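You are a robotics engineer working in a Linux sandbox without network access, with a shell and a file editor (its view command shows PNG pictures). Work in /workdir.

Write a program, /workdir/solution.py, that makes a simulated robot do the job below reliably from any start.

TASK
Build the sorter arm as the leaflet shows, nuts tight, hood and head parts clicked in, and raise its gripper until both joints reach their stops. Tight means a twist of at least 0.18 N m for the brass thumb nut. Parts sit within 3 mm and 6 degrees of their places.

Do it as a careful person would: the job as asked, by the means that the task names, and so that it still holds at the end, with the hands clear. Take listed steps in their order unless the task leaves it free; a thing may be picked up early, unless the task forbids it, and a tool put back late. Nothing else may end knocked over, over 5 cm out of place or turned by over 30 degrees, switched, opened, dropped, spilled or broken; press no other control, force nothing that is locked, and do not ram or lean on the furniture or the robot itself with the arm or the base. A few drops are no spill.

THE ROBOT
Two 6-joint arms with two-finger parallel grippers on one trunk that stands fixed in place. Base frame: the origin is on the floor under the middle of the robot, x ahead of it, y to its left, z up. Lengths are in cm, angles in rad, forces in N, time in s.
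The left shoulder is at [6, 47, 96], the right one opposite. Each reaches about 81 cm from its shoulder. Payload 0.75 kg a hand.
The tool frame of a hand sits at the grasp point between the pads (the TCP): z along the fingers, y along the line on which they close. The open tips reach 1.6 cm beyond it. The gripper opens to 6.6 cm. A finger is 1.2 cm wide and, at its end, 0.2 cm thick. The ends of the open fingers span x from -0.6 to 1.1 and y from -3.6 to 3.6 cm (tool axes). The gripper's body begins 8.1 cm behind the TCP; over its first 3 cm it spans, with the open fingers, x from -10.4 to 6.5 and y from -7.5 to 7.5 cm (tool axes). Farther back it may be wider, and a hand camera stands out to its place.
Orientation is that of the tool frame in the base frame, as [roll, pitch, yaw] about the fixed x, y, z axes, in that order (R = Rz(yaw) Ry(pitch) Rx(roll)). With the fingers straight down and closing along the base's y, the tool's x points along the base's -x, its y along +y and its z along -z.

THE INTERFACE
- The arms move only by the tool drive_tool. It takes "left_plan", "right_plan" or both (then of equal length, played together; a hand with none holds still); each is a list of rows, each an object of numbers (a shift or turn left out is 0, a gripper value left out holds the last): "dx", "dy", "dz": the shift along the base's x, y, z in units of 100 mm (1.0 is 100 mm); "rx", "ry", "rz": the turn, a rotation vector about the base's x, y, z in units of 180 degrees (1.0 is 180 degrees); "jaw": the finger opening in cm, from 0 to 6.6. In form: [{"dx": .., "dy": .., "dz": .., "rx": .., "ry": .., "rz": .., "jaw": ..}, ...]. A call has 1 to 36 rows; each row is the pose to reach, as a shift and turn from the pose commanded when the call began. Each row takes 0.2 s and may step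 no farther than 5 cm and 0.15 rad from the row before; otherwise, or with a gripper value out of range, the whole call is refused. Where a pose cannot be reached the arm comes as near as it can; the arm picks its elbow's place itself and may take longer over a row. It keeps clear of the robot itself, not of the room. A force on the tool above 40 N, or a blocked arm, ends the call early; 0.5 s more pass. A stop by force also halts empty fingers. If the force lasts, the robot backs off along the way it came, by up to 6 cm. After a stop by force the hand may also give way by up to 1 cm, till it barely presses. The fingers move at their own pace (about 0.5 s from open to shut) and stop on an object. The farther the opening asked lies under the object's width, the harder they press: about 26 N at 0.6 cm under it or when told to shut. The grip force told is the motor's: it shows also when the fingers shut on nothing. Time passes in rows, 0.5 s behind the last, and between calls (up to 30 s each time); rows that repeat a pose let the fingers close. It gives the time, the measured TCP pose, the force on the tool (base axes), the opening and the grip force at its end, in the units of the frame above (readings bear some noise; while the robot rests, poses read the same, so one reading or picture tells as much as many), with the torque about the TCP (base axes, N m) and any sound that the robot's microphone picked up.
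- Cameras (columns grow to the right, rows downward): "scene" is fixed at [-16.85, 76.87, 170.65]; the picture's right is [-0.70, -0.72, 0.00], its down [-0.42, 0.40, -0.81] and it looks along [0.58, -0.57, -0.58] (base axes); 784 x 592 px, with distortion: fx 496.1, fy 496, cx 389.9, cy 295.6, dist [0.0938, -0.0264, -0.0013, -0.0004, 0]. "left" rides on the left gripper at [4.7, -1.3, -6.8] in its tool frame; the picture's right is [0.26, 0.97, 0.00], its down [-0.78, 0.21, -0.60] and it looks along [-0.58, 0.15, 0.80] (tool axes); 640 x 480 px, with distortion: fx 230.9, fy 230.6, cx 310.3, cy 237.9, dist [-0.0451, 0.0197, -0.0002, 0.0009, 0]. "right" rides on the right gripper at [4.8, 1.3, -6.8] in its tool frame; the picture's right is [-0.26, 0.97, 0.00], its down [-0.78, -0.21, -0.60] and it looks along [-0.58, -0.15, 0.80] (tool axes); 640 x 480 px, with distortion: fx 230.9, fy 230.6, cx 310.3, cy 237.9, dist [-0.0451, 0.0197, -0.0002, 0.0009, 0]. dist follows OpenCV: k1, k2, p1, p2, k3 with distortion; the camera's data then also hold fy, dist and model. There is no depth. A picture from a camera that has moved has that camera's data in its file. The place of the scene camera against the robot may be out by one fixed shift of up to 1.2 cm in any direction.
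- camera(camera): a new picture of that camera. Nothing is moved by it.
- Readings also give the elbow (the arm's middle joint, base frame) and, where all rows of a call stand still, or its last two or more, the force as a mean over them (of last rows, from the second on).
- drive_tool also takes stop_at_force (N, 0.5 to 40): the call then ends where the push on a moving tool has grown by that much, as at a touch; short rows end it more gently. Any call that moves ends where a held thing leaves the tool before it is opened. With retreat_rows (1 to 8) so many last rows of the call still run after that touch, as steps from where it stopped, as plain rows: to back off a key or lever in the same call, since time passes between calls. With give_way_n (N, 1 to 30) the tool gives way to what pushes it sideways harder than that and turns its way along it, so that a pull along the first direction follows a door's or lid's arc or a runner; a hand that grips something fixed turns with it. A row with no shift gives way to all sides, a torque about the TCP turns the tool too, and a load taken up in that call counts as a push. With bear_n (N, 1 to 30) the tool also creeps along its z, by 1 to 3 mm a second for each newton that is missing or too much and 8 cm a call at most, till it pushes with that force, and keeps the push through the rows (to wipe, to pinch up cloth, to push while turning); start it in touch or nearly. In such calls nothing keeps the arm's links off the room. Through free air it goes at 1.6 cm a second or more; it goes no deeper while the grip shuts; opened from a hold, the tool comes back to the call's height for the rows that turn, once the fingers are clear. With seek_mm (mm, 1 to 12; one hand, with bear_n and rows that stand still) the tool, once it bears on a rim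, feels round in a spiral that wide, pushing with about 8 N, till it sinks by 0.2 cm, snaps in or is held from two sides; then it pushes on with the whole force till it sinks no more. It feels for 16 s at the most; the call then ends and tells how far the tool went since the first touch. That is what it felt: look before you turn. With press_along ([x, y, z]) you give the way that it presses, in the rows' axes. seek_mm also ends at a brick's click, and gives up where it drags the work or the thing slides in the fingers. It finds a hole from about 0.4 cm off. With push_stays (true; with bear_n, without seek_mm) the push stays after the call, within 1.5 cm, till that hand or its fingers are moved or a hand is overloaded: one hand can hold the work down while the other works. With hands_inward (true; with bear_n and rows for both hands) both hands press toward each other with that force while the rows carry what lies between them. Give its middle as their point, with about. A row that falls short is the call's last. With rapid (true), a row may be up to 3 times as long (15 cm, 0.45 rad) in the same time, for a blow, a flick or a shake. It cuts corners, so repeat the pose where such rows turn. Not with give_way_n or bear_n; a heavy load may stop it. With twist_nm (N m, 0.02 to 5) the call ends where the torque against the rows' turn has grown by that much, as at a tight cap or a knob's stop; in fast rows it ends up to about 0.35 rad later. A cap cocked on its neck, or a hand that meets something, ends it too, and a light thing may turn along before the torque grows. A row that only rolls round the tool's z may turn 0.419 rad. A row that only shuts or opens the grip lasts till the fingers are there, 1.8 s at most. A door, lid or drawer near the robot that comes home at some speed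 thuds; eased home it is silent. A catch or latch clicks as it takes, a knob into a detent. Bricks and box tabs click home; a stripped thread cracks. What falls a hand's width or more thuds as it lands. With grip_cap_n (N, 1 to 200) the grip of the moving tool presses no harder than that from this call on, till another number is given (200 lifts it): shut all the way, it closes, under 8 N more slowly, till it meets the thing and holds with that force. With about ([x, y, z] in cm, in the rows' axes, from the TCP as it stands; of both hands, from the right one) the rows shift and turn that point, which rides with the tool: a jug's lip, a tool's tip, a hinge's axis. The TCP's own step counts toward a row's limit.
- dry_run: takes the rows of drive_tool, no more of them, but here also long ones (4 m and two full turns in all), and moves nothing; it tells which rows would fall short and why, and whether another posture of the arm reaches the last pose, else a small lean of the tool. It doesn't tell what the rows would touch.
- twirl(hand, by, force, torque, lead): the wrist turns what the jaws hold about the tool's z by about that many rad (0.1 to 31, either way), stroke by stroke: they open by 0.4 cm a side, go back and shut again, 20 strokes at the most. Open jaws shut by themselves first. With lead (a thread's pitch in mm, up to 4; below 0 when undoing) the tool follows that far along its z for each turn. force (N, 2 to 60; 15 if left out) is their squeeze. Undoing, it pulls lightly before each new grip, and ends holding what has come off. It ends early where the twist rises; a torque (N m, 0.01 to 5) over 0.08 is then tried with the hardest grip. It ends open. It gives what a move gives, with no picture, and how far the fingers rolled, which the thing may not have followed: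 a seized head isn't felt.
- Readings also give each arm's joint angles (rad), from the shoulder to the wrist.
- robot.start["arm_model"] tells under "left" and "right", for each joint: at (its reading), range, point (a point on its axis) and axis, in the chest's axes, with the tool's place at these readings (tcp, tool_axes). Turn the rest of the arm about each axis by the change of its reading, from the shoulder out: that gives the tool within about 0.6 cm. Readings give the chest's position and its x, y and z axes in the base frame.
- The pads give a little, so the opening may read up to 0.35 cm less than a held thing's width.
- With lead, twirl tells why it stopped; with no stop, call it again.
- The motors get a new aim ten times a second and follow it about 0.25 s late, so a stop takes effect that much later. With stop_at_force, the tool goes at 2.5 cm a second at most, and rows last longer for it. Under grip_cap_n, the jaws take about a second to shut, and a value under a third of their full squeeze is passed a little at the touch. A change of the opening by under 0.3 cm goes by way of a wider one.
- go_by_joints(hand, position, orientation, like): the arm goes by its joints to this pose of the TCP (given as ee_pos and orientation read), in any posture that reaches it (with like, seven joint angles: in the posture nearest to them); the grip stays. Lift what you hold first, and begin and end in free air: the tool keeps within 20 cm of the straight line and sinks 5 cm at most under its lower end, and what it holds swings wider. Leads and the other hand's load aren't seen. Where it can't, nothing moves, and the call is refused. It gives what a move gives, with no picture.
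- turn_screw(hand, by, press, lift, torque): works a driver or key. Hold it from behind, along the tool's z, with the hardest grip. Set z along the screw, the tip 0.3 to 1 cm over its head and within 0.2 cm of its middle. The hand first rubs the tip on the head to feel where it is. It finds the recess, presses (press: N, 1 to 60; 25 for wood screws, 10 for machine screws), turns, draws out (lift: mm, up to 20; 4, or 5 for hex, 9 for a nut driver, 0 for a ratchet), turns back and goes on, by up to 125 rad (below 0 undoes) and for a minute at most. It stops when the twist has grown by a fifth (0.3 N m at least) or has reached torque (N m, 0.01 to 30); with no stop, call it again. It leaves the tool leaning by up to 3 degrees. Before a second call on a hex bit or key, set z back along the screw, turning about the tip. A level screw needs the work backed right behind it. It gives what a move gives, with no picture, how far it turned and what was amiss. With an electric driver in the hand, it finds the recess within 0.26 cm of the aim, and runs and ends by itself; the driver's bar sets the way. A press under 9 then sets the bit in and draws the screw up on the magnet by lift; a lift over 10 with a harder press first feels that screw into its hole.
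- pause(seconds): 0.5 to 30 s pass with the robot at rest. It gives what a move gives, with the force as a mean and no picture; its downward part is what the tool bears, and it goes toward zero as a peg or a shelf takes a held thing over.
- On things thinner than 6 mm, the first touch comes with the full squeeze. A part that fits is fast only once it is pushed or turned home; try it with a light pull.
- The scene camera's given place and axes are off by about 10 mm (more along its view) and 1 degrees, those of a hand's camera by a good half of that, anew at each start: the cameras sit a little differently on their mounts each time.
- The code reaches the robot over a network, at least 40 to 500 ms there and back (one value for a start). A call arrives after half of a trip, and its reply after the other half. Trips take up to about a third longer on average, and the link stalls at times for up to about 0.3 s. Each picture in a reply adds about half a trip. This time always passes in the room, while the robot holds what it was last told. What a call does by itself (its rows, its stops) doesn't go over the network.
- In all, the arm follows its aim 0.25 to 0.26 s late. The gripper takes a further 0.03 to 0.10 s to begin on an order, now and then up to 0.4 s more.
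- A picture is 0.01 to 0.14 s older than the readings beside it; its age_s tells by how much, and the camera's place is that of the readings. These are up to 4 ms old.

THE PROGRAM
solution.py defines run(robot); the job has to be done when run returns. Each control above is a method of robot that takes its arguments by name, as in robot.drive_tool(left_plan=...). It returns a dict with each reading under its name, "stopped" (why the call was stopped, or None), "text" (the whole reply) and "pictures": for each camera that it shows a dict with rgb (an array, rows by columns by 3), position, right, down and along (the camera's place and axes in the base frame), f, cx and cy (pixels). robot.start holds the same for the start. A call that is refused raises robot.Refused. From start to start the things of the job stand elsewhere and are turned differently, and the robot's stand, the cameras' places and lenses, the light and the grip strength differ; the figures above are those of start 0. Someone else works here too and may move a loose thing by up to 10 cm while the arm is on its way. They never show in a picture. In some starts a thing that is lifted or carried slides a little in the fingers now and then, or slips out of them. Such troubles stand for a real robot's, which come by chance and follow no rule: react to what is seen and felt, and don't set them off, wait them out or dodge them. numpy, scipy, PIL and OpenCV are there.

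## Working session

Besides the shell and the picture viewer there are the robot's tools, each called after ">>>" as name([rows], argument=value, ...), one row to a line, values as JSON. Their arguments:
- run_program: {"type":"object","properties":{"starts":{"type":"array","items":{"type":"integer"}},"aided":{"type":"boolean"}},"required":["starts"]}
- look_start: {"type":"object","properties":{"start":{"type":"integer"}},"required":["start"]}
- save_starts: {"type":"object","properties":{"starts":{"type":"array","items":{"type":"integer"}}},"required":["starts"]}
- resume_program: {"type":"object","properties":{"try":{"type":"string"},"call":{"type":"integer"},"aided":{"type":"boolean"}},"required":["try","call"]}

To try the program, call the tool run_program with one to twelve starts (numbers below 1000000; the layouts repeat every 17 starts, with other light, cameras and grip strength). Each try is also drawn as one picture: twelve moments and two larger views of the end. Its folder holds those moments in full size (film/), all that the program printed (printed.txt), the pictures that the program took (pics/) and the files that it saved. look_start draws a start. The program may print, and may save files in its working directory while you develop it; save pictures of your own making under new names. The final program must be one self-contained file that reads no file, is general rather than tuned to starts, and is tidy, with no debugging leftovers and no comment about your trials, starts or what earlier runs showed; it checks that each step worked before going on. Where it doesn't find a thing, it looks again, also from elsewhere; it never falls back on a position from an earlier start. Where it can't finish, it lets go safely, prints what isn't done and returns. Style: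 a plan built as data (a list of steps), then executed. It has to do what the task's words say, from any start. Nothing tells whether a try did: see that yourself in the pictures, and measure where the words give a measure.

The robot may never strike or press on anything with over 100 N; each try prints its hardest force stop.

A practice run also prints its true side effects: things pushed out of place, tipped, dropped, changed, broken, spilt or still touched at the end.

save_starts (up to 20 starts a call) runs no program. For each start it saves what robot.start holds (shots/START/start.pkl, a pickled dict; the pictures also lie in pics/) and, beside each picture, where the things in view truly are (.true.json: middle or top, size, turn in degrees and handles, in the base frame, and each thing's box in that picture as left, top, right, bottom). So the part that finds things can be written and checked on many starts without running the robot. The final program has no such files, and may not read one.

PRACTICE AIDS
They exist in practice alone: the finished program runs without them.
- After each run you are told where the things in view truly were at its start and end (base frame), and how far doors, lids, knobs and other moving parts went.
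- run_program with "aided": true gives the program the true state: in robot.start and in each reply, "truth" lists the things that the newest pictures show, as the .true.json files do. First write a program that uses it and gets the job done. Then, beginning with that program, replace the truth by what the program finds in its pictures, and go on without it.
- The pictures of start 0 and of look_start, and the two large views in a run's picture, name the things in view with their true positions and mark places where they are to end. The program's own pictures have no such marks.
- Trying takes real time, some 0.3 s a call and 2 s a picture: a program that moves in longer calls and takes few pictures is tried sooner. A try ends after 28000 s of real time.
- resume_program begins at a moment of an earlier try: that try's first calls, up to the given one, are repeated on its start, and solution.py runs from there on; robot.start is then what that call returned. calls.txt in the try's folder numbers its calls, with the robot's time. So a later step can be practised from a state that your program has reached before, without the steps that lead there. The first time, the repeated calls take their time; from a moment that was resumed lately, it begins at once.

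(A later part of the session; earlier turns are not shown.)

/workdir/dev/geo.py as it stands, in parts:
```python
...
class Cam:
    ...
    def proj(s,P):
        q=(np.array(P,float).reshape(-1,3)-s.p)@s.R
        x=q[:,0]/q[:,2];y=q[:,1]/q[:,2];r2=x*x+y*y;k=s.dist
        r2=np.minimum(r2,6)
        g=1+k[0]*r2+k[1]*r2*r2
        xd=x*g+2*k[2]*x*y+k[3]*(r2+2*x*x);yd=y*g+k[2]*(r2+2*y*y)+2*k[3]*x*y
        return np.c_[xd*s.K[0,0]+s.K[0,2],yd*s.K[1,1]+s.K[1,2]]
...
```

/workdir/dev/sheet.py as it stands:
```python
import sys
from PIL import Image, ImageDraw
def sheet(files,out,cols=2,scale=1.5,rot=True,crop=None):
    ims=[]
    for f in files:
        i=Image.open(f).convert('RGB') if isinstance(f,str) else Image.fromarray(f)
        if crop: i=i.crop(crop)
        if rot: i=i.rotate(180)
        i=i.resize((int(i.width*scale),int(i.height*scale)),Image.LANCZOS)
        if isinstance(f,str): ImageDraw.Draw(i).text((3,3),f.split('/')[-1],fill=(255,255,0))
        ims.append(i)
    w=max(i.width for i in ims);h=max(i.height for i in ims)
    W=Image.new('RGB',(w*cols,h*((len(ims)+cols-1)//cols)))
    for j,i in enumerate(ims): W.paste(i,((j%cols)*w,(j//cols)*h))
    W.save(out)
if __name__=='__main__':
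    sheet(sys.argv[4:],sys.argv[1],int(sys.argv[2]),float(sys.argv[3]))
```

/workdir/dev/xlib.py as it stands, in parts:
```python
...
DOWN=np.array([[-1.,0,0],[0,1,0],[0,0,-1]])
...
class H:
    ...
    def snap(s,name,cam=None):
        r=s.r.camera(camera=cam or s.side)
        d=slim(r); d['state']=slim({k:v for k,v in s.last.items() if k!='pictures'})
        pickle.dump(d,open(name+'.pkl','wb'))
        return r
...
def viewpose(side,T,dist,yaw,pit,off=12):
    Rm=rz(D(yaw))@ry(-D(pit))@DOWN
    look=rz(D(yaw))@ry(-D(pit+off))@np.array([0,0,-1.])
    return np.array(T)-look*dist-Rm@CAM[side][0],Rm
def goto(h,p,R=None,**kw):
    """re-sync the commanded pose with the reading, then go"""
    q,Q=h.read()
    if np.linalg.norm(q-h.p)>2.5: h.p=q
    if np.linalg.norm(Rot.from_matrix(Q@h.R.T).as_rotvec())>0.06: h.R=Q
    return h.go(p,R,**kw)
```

>>> run_program(starts=[16])

```text
start 16: the program ran to its end; ended at 65 s after 47 calls; force stops 0; side effects: none; picture: runs/005_start16/film.png
truly, at the start (base frame, cm): sorter arm base middle [36.5, 6.1, 81.4], turned -90.0 degrees; large servo middle [39.4, 32.8, 76.6], turned -12.0 degrees; servo strap middle [39.1, 44.5, 76.5], turned -90.0 degrees; large servo middle [30.9, 35.5, 76.6], turned 90.0 degrees; servo strap middle [44.1, 44.5, 76.5], turned -90.0 degrees; turret servo middle [31.6, -18.6, 78.4], turned -113.0 degrees; servo board middle [43.8, -18.6, 76.9], turned 0.0 degrees; battery pack middle [29.9, -28.5, 76.4], turned -90.0 degrees; brass thumb nut middle [30.0, 56.2, 75.7], turned 150.0 degrees; brass thumb nut middle [23.5, 44.2, 75.7], turned 134.0 degrees; board hood middle [38.4, -31.7, 76.9], turned 52.0 degrees; wrist servo middle [24.8, -15.9, 76.6], turned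 -25.0 degrees; wrist camera middle [39.5, -50.4, 77.2], turned 111.0 degrees; claw gripper middle [29.7, -42.4, 76.5], turned -108.0 degrees; upper arm middle [37.5, 10.2, 89.7], turned to -0.0 degrees (shut 0.0, open 30.0); forearm middle [37.5, -1.8, 87.8], turned to -0.0 degrees (shut 0.0, open 25.0)
truly, at the end (base frame, cm): sorter arm base middle [36.5, 6.1, 81.4], turned -90.0 degrees; large servo middle [39.4, 32.8, 76.6], turned -12.0 degrees; servo strap middle [39.1, 44.5, 76.5], turned -90.0 degrees; large servo middle [30.9, 35.5, 76.6], turned 90.0 degrees; servo strap middle [44.1, 44.5, 76.5], turned -90.0 degrees; turret servo middle [31.6, -18.6, 78.4], turned -113.0 degrees; servo board middle [43.8, -18.6, 76.9], turned 0.0 degrees; battery pack middle [29.9, -28.5, 76.4], turned -90.0 degrees; brass thumb nut middle [30.0, 56.2, 75.7], turned 150.0 degrees; board hood middle [38.4, -31.7, 76.9], turned 52.0 degrees; wrist servo middle [24.8, -15.9, 76.6], turned -25.0 degrees; wrist camera middle [39.5, -50.4, 77.2], turned 111.0 degrees; claw gripper middle [29.7, -42.4, 76.5], turned -108.0 degrees; grey servo tray middle [36.5, 40.5, 75.6], turned -90.0 degrees; cream head tray middle [36.5, -29.5, 75.6], turned -90.0 degrees; upper arm middle [37.5, 10.2, 89.7], turned to -0.0 degrees (shut 0.0, open 30.0)
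truly, parts that move: upper arm turns from 0 (shut) to 30 (open) degrees: -0 at the start, -0 to -0 on the way, -0 at the end; forearm turns from 0 (shut) to 25 (open) degrees: -0 at the start, -0 to -0 on the way, -0 at the end
.06 -0.06  0.48] [-0.7 -0.5 -0.3] F [0.0, -1.0, 0.8] T [-0.07, 0.09, -0.01] gap 6.58 0.1 stop None pics []
left t 25.0 cmd [ 28.5  15.1 105. ] err [ 0.06 -0.26  0.18] [ 0.1 -0.7  0.1] F [-1.5, 2.3, -0.6] T [0.0, -0.05, -0.01] gap 6.58 0.0 stop None pics []
left t 28.7 cmd [43.8  13.69 96.65] err [-0.06 -0.09 -0.03] [-0.2  1.5  0. ] F [-3.8, 3.0, -0.8] T [-0.08, -0.04, 0.02] gap 6.58 0.1 stop None pics []
left t 31.2 cmd [45.87 17.09 96.25] err [-0.01  0.2  -0.26] [0.7 2.2 0. ] F [-3.1, 0.9, -0.9] T [0.0, -0.11, 0.04] gap 6.58 0.0 stop None pics []
left t 35.9 cmd [ 30.  40. 108.] err [ 0.33 -0.14  0.3 ] [-0.8 -0.3 -0.5] F [1.9, -0.6, 1.1] T [-0.06, -0.1, 0.01] gap 6.58 0.0 stop None pics []
right t 39.2 cmd [ 38.86  -3.2  101.09] err [-0.01 -0.26 -0.15] [0.1 0.  0.3] F [-3.9, -5.1, -2.1] T [0.09, -0.02, 0.03] gap 6.59 0.1 stop None pics []
right t 40.9 cmd [40.99 -7.2  94.14] err [-0.06  0.03 -1.18] [-0.9  0.9  0.1] F [4.7, 6.2, 0.3] T [-0.04, 0.05, 0.02] gap 6.59 0.0 stop None pics []
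right t 42.8 cmd [36.3  -7.2  93.05] err [-0.1  -0.21 -0.65] [-0.8  0.5  0.3] F [1.7, 4.3, -0.5] T [-0.05, 0.05, -0.04] gap 6.59 0.1 stop None pics []
right t 45.3 cmd [37.57 -7.67 93.05] err [-0.1  -0.16 -0.7 ] [-0.7  1.1  0.3] F [3.1, 3.3, -0.2] T [-0.12, 0.04, 0.0] gap 6.59 0.0 stop None pics []
right t 47.9 cmd [38.8  -6.48 93.12] err [-0.34 -0.32  0.04] [-0.2  1.8  0.4] F [-2.9, -2.7, -0.6] T [0.04, -0.12, -0.03] gap 6.59 0.1 stop None pics []
right t 49.6 cmd [38.8  -4.01 92.89] err [-0.16 -0.26  0.04] [0.2 1.7 0.1] F [-3.7, -5.2, -1.3] T [0.1, -0.05, 0.0] gap 6.59 0.1 stop None pics []
right t 53.4 cmd [ 28.5  -2.9 100. ] err [ 0.02 -0.1  -1.05] [-1.1  0.2 -0. ] F [0.4, 2.7, -1.5] T [0.1, -0.03, 0.02] gap 6.59 0.0 stop None pics []
right t 55.2 cmd [31.77 -1.2  86.83] err [-0.32  0.05  0.36] [ 0.1 -0.5 -0. ] F [-0.6, -1.9, 1.5] T [-0.07, 0.06, 0.02] gap 6.59 0.0 stop None pics []
right t 56.9 cmd [29.92  2.8  84.12] err [-0.1  -0.03  0.41] [ 0.4 -0.1  0.4] F [1.2, 1.8, 1.2] T [-0.08, 0.05, -0.05] gap 6.59 0.2 stop None pics []
right t 58.7 cmd [29.92 -5.2  84.12] err [-0.14 -0.57 -0.63] [-1.   0.3  0.4] F [1.9, 3.7, -1.1] T [-0.05, 0.07, -0.04] gap 6.59 0.1 stop None pics []
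right t 61.0 cmd [27.17 -3.2  89.67] err [ 0.04 -0.23  0.41] [ 0.1 -0.1  0.8] F [0.5, -0.4, 0.7] T [0.04, 0.1, 0.04] gap 6.59 0.2 stop None pics []
right t 64.6 cmd [ 30. -35. 108.] err [-0.18 -0.03  0.25] [-0.   0.2  0.1] F [-0.3, -0.3, -2.3] T [0.01, -0.08, -0.05] gap 6.59 0.1 stop None pics []
```

```bash
cd /workdir; cat > dev/pk.py <<'E'
import sys,pickle,glob
from sheet import sheet
def load(f):
    d=pickle.load(open(f,'rb')); return list(d['pictures'].values())[0]
if __name__=='__main__':
    out,cols,scale=sys.argv[1],int(sys.argv[2]),float(sys.argv[3])
    sheet([load(f)['rgb'] for f in sys.argv[4:]],out,cols,scale,True,(0,0,640,300))
E
r=runs/005_start16; python3 dev/pk.py v/a.png 2 1.5 $r/b0[0-5].pkl;  python3 dev/pk.py v/b.png 2 1.5 $r/b0[6-9].pkl $r/b1[01].pkl; python3 dev/pk.py v/c.png 2 1.5 $r/b1[2-9].pkl
```

```text
(no output)
```

View /workdir/v/a.png

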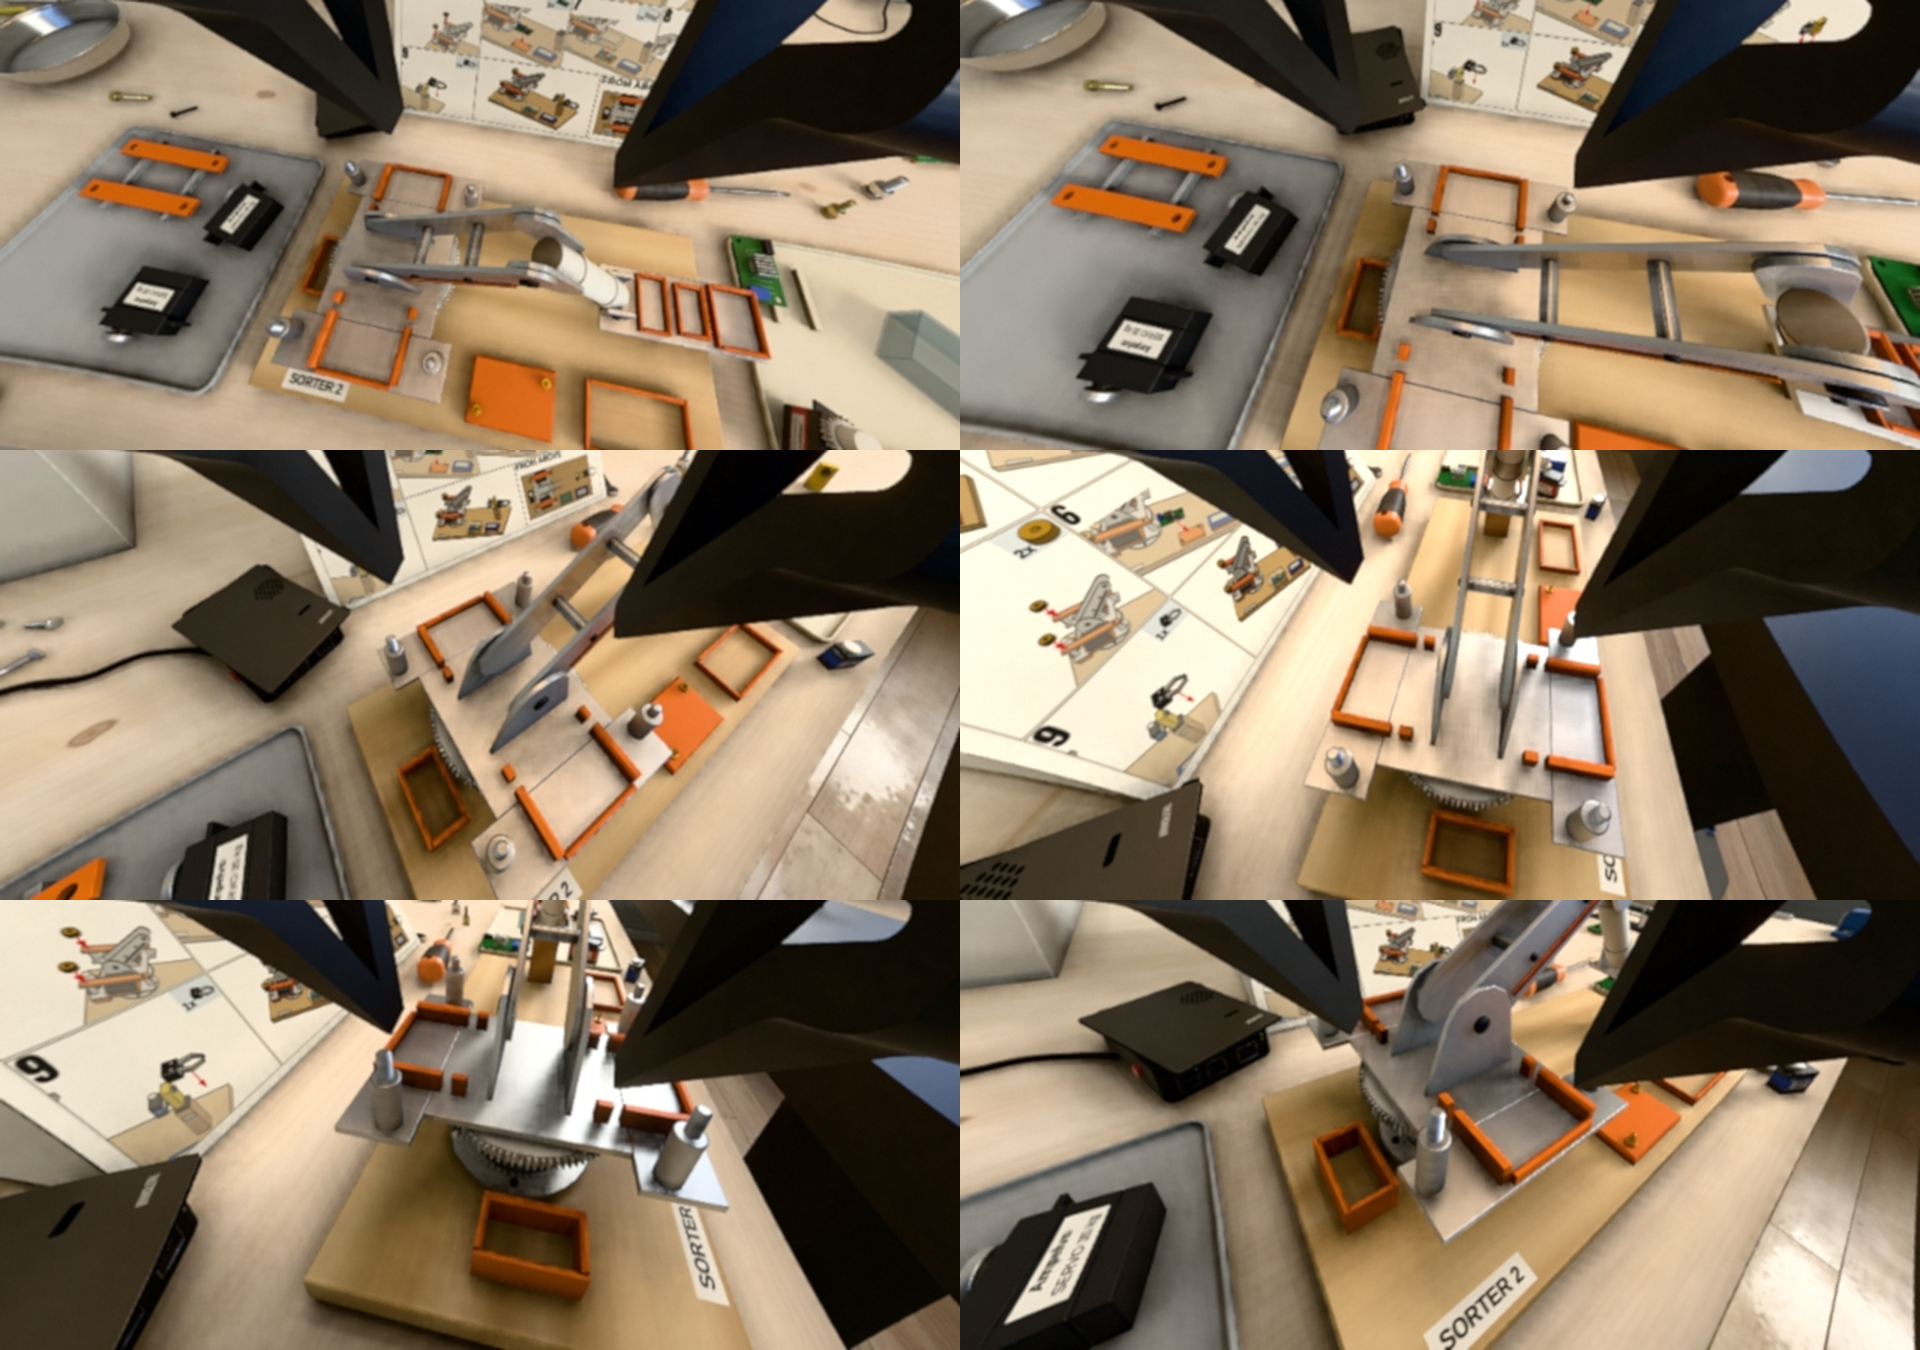

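View /workdir/v/b.png

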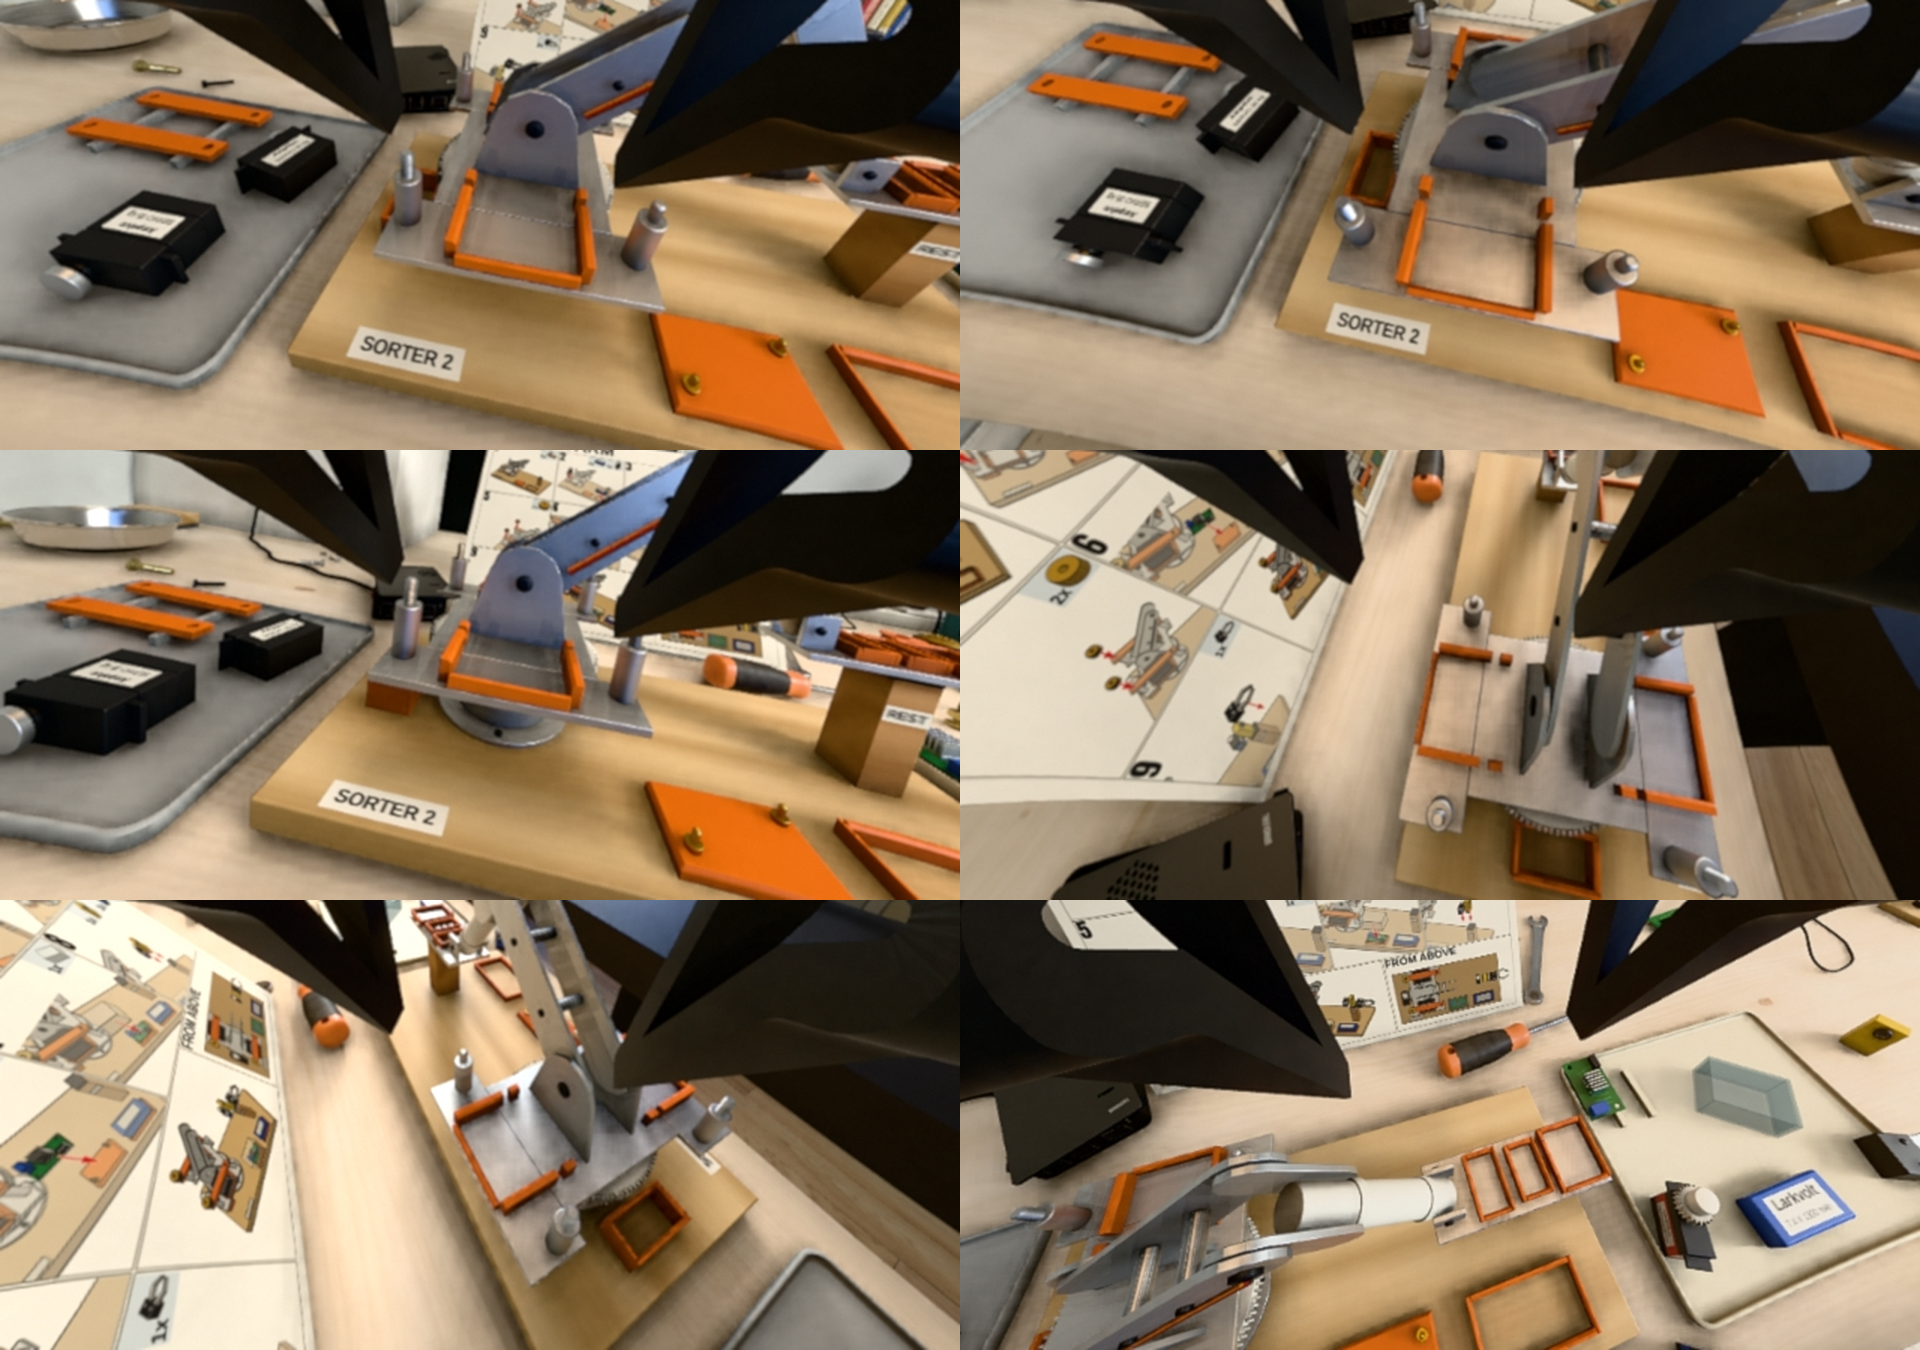

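View /workdir/v/c.png

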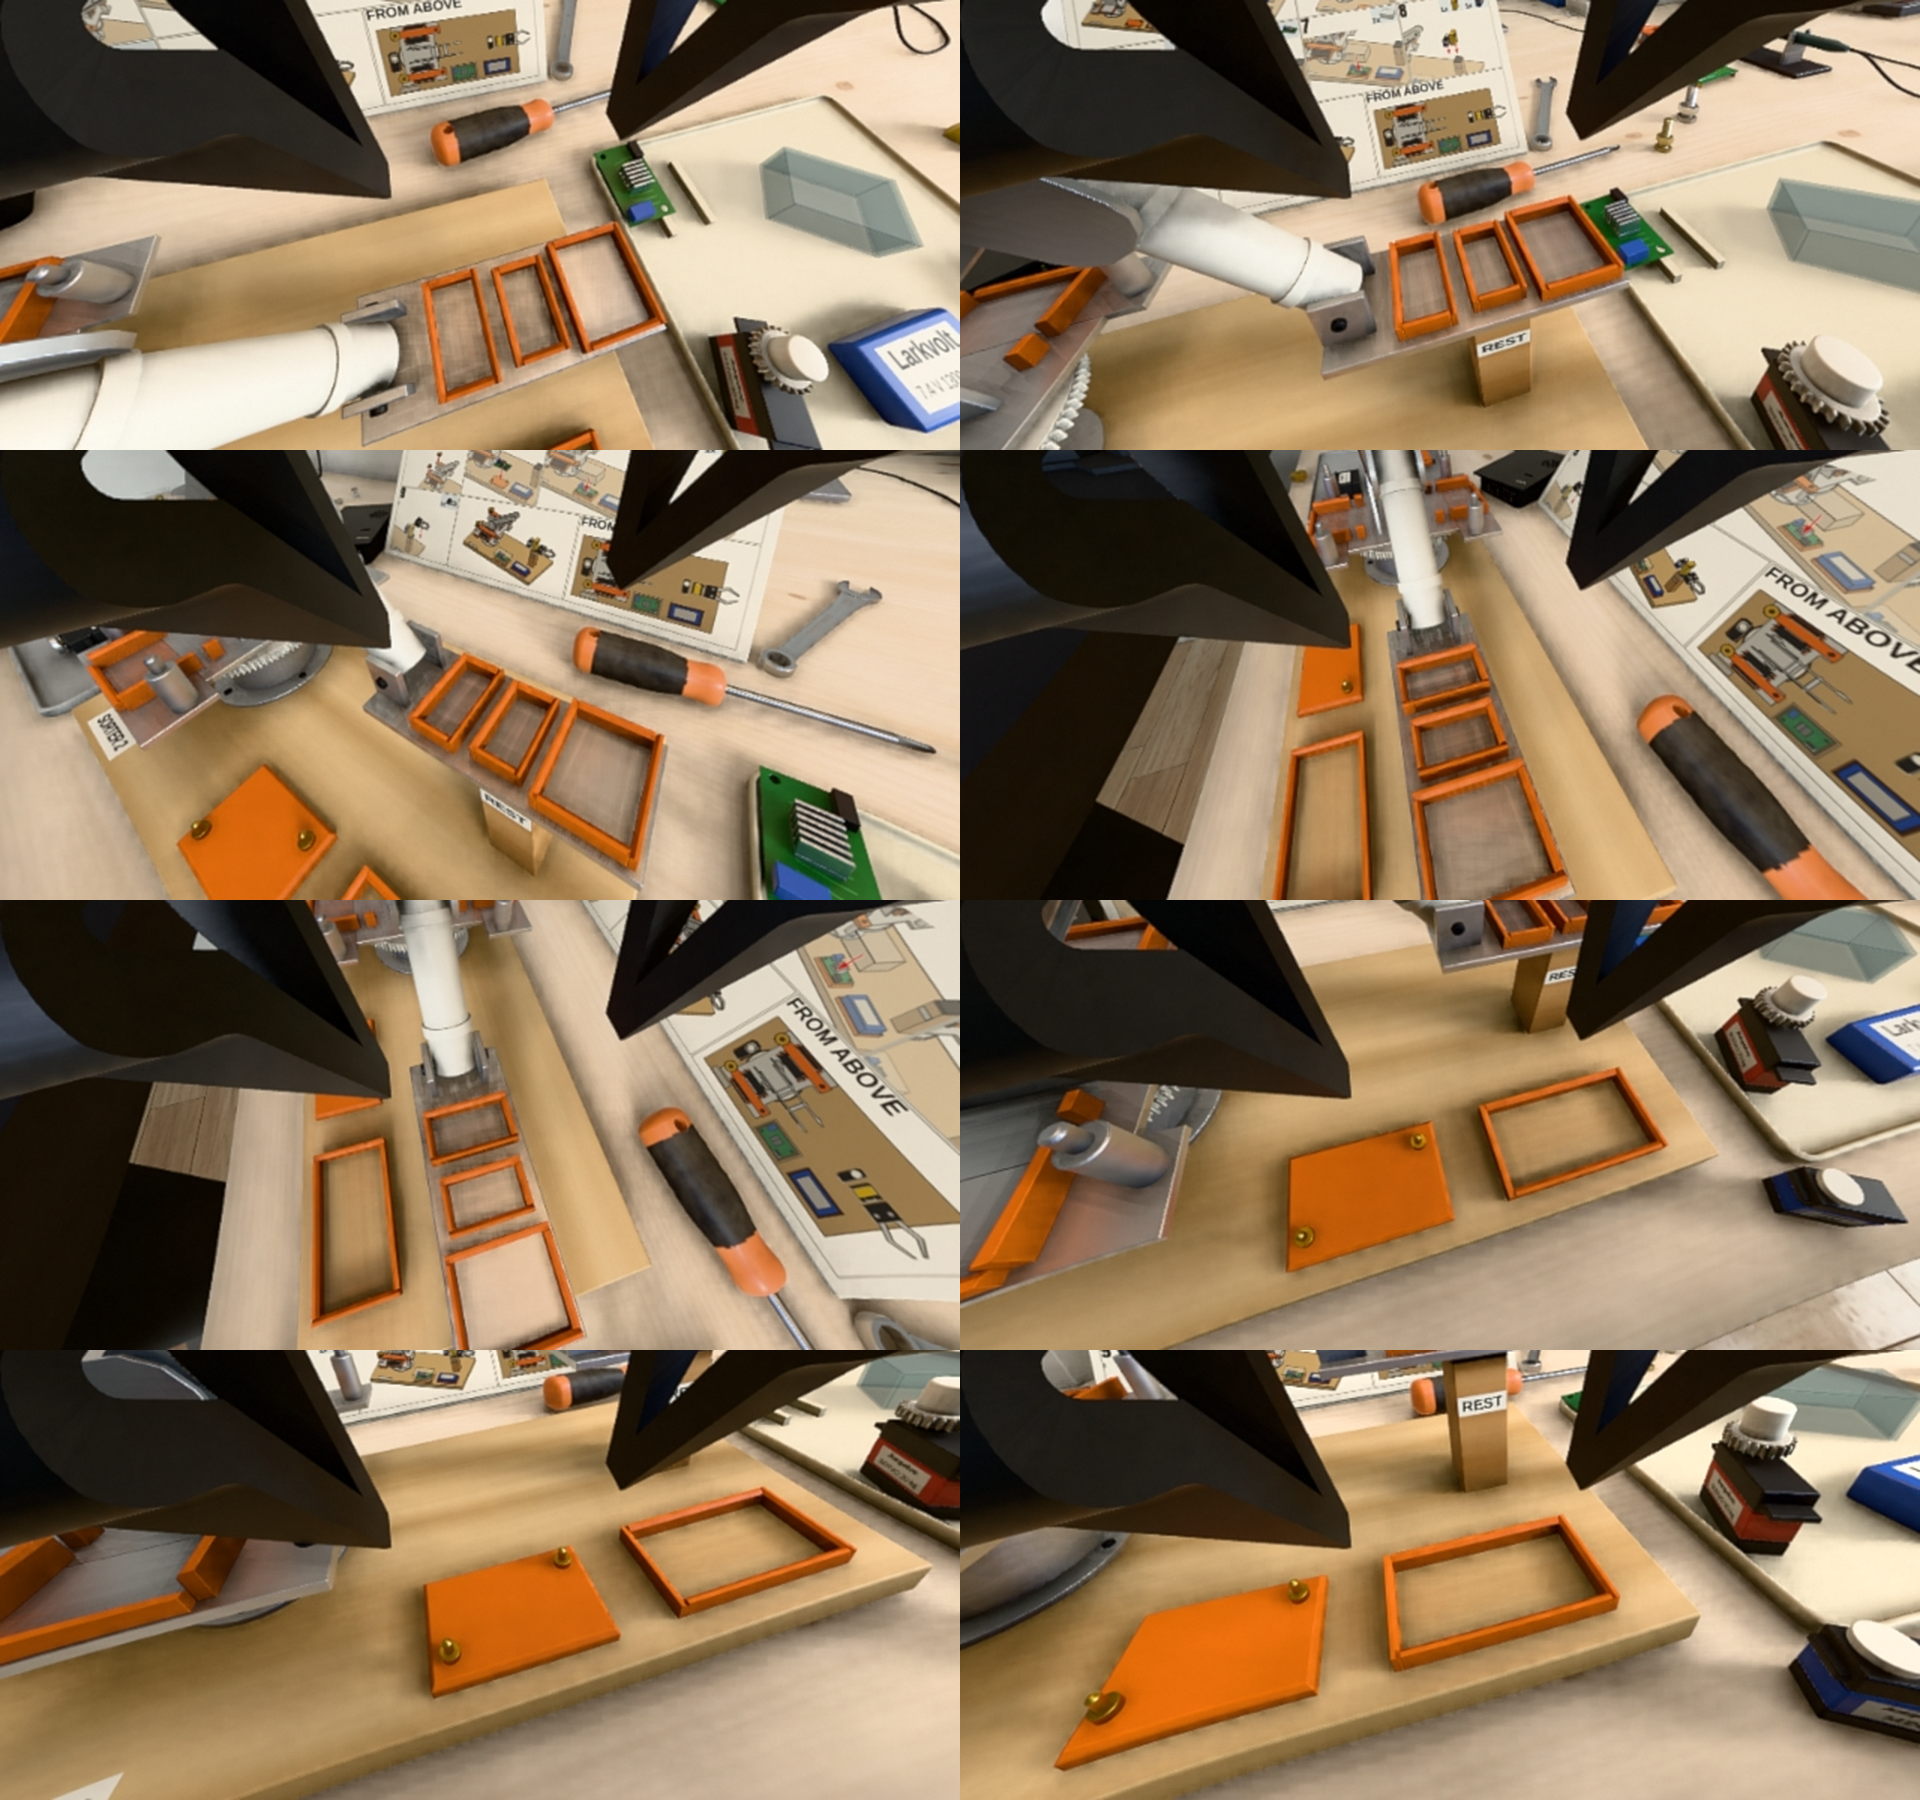

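View /workdir/runs/005_start16/film.png

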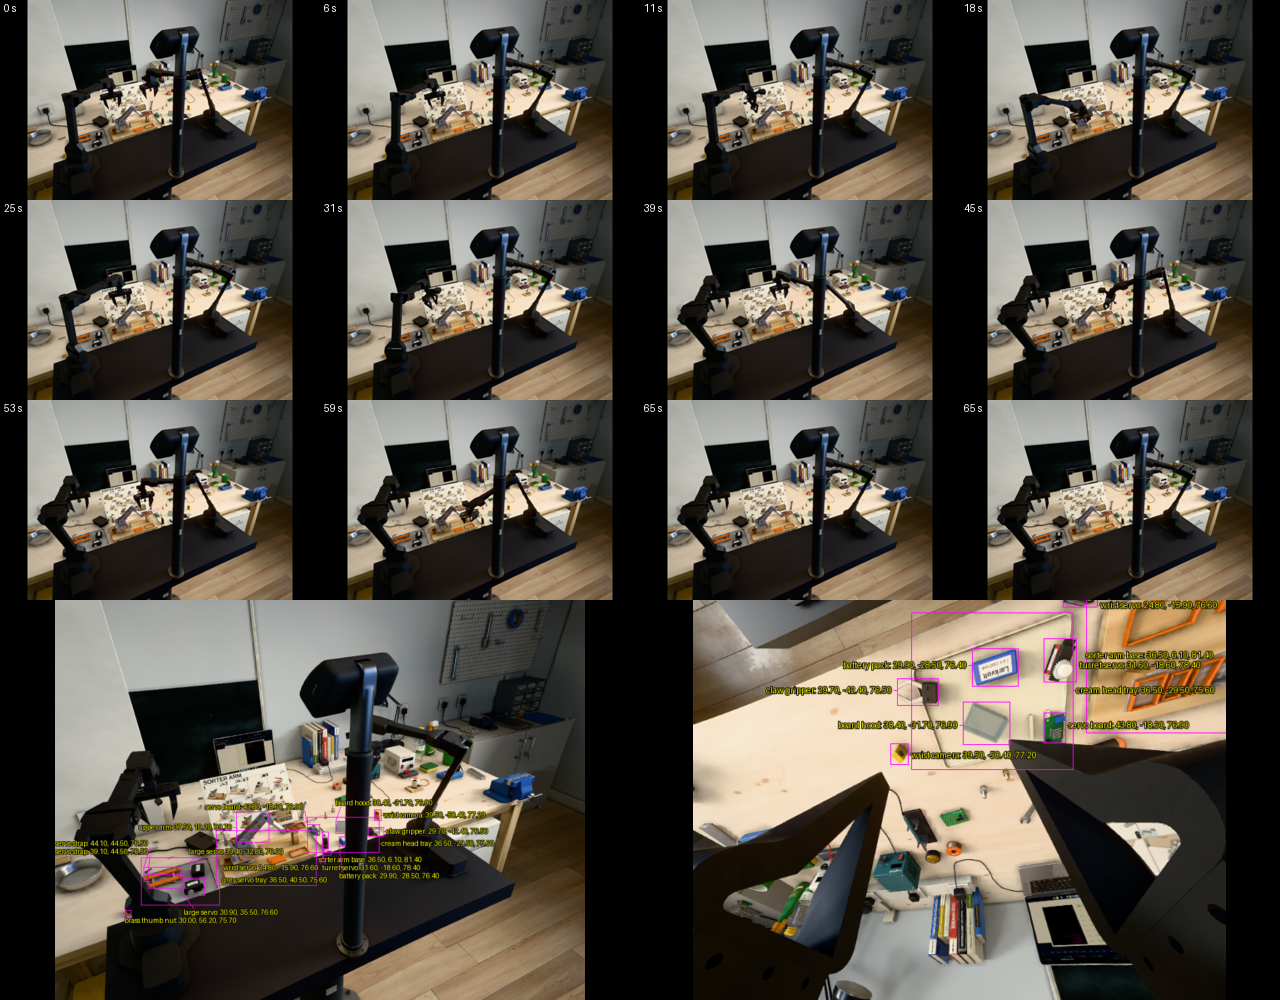

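```bash
cd /workdir; ls -la runs/005_start16/film | head -20; python3 -c "
from PIL import Image; print(Image.open('runs/005_start16/film.png').size)"
```

```text
total 2976
drwxr-xr-x 2 agent agent   4096 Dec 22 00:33 .
drwxr-xr-x 4 agent agent   4096 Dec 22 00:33 ..
-rw-r--r-- 1 agent agent 257747 Jan  1  1970 00_0s.png
-rw-r--r-- 1 agent agent 248969 Jan  1  1970 01_6s.png
-rw-r--r-- 1 agent agent 249559 Jan  1  1970 02_11s.png
-rw-r--r-- 1 agent agent 251004 Jan  1  1970 03_18s.png
-rw-r--r-- 1 agent agent 251905 Jan  1  1970 04_25s.png
-rw-r--r-- 1 agent agent 248866 Jan  1  1970 05_31s.png
-rw-r--r-- 1 agent agent 251296 Jan  1  1970 06_39s.png
-rw-r--r-- 1 agent agent 249520 Jan  1  1970 07_45s.png
-rw-r--r-- 1 agent agent 249861 Jan  1  1970 08_53s.png
-rw-r--r-- 1 agent agent 250027 Jan  1  1970 09_59s.png
-rw-r--r-- 1 agent agent 249932 Jan  1  1970 10_65s.png
-rw-r--r-- 1 agent agent 257896 Jan  1  1970 11_65s.png
(1280, 1000)
```

```bash
cd /workdir; cat > dev/e4.py <<'E'
def run(robot):
    L=H(robot,'left');R=H(robot,'right')
    n=0
    def v(h,name,T,dist,yaw,pit,off=17):
        p,Rm=viewpose(h.side,T,dist,yaw,pit,off)
        p[2]=max(p[2],84.2)
        goto(h,p,Rm,hold=1,quiet=True); h.snap(f'{name}_{yaw}_{pit}')
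    goto(R,[30,-35,100],DOWN); goto(L,[30,40,100],DOWN)
    for name,T in (('servoA',[30.9,35.5,76.6]),('strap',[39.1,44.5,76.5]),('nut',[23.5,44.2,75.7])):
        for yaw,pit in((0,-10),(0,25),(-70,25),(-140,20),(70,15)):
            v(L,name,T,14,yaw,pit)
    goto(L,[30,40,100],DOWN)
    for name,T in (('turret',[31.6,-18.6,79.4]),('board',[43.8,-18.6,76.9]),('battery',[29.9,-28.5,76.4]),('hood',[38.4,-31.7,76.9]),('claw',[29.7,-42.4,76.5]),('cam',[39.5,-50.4,77.2]),('wservo',[24.8,-15.9,76.6])):
        for yaw,pit in((0,-10),(0,25),(70,25),(140,20),(-70,10)):
            v(R,name,T,14,yaw,pit)
    goto(R,[30,-35,108],DOWN)
E
cat dev/xlib.py dev/e4.py > solution.py
```

```text
(no output)
```

>>> run_program(starts=[16])

```text
start 16: the program ran to its end; ended at 157 s after 104 calls; force stops 0; side effects: none; picture: runs/006_start16/film.png
truly, at the start (base frame, cm): sorter arm base middle [36.5, 6.1, 81.4], turned -90.0 degrees; large servo middle [39.4, 32.8, 76.6], turned -12.0 degrees; servo strap middle [39.1, 44.5, 76.5], turned -90.0 degrees; large servo middle [30.9, 35.5, 76.6], turned 90.0 degrees; servo strap middle [44.1, 44.5, 76.5], turned -90.0 degrees; turret servo middle [31.6, -18.6, 78.4], turned -113.0 degrees; servo board middle [43.8, -18.6, 76.9], turned 0.0 degrees; battery pack middle [29.9, -28.5, 76.4], turned -90.0 degrees; brass thumb nut middle [30.0, 56.2, 75.7], turned 150.0 degrees; brass thumb nut middle [23.5, 44.2, 75.7], turned 134.0 degrees; board hood middle [38.4, -31.7, 76.9], turned 52.0 degrees; wrist servo middle [24.8, -15.9, 76.6], turned -25.0 degrees; wrist camera middle [39.5, -50.4, 77.2], turned 111.0 degrees; claw gripper middle [29.7, -42.4, 76.5], turned -108.0 degrees; upper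 arm middle [37.5, 10.2, 89.7], turned to -0.0 degrees (shut 0.0, open 30.0); forearm middle [37.5, -1.8, 87.8], turned to -0.0 degrees (shut 0.0, open 25.0)
truly, at the end (base frame, cm): sorter arm base middle [36.5, 6.1, 81.4], turned -90.0 degrees; large servo middle [39.4, 32.8, 76.6], turned -12.0 degrees; servo strap middle [39.1, 44.5, 76.5], turned -90.0 degrees; large servo middle [30.9, 35.5, 76.6], turned 90.0 degrees; servo strap middle [44.1, 44.5, 76.5], turned -90.0 degrees; turret servo middle [31.6, -18.6, 78.4], turned -113.0 degrees; servo board middle [43.8, -18.6, 76.9], turned 0.0 degrees; battery pack middle [29.9, -28.5, 76.4], turned -90.0 degrees; brass thumb nut middle [30.0, 56.2, 75.7], turned 150.0 degrees; brass thumb nut middle [23.5, 44.2, 75.7], turned 134.0 degrees; board hood middle [38.4, -31.7, 76.9], turned 52.0 degrees; wrist servo middle [24.8, -15.9, 76.6], turned -25.0 degrees; wrist camera middle [39.5, -50.4, 77.2], turned 111.0 degrees; claw gripper middle [29.7, -42.4, 76.5], turned -108.0 degrees; forearm middle [37.5, -1.8, 87.8], turned to -0.0 degrees (shut 0.0, open 25.0); cream head tray middle [36.5, -29.5, 75.6], turned -90.0 degrees
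truly, parts that move: upper arm turns from 0 (shut) to 30 (open) degrees: -0 at the start, -0 to -0 on the way, -0 at the end; forearm turns from 0 (shut) to 25 (open) degrees: -0 at the start, -0 to -0 on the way, -0 at the end; controller power button slides from 0 (shut) to 2 (open) mm: -0 at the start, -0 to -0 on the way, -0 at the end
right t 2.4 cmd [ 30. -35. 100.] err [-0.09  0.19  0.38] [ 0.3  0.2 -0.1] F [3.2, 1.4, 0.7] T [-0.07, 0.08, -0.02] gap 6.59 0.1 stop None pics []
left t 4.7 cmd [ 30.  40. 100.] err [ 0.25 -0.13  0.42] [-0.4  0.1  0.2] F [2.1, -0.5, 0.1] T [-0.03, -0.1, -0.02] gap 6.58 0.0 stop None pics []
left t 54.9 cmd [ 30.  40. 100.] err [ 0.13  0.01 -0.29] [ 0.2  1.7 -2.2] F [-0.9, 0.1, -1.9] T [-0.05, -0.05, 0.03] gap 6.58 0.2 stop None pics []
right t 157.1 cmd [ 30. -35. 108.] err [ -5.25  18.66 -23.77] [ -17.    -3.7 -130.6] F [-0.5, 0.1, -0.9] T [0.11, 0.0, -0.02] gap 6.59 0.0 stop None pics []
```

```bash
cd /workdir/dev; cat > crops.py <<'E'
from geo import *
from pk import load
from sheet import sheet
import sys
P={'servoA':[30.9,35.5,76.6],'strap':[39.1,44.5,76.5],'nut':[23.5,44.2,75.7],'turret':[31.6,-18.6,78.4],'board':[43.8,-18.6,76.9],'battery':[29.9,-28.5,76.4],'hood':[38.4,-31.7,76.9],'claw':[29.7,-42.4,76.5],'cam':[39.5,-50.4,77.2],'wservo':[24.8,-15.9,76.6]}
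import glob
def rect(c,T,half,n=380):
    a=np.array(T)-c.p;d=np.linalg.norm(a);a/=d
    r=np.cross(a,[0,0,1]) if abs(a[2])<0.97 else -c.R[:,0]+a*(a@c.R[:,0]);r/=np.linalg.norm(r);dn=np.cross(a,r)
    u,v=np.meshgrid(np.linspace(-half,half,n),np.linspace(-half,half,n))
    uv=c.proj(np.array(T)+u.reshape(-1,1)*r+v.reshape(-1,1)*dn).reshape(n,n,2).astype('f4')
    return cv2.remap(c.rgb,uv[...,0],uv[...,1],cv2.INTER_CUBIC)
for out,names in(('a',['servoA','strap','nut','turret','board']),('b',['battery','hood','claw','cam','wservo'])):
    ims=[]
    for n in names:
        for f in sorted(glob.glob(f'../runs/006_start16/{n}_*.pkl')):
            ims.append(rect(Cam(load(f)),P[n],{'strap':7,'nut':2.5,'cam':3.5,'wservo':3.5}.get(n,4.8)))
    sheet(ims,f'../v/{out}.png',5,1,False)
E
python3 crops.py
```

```text
(no output)
```

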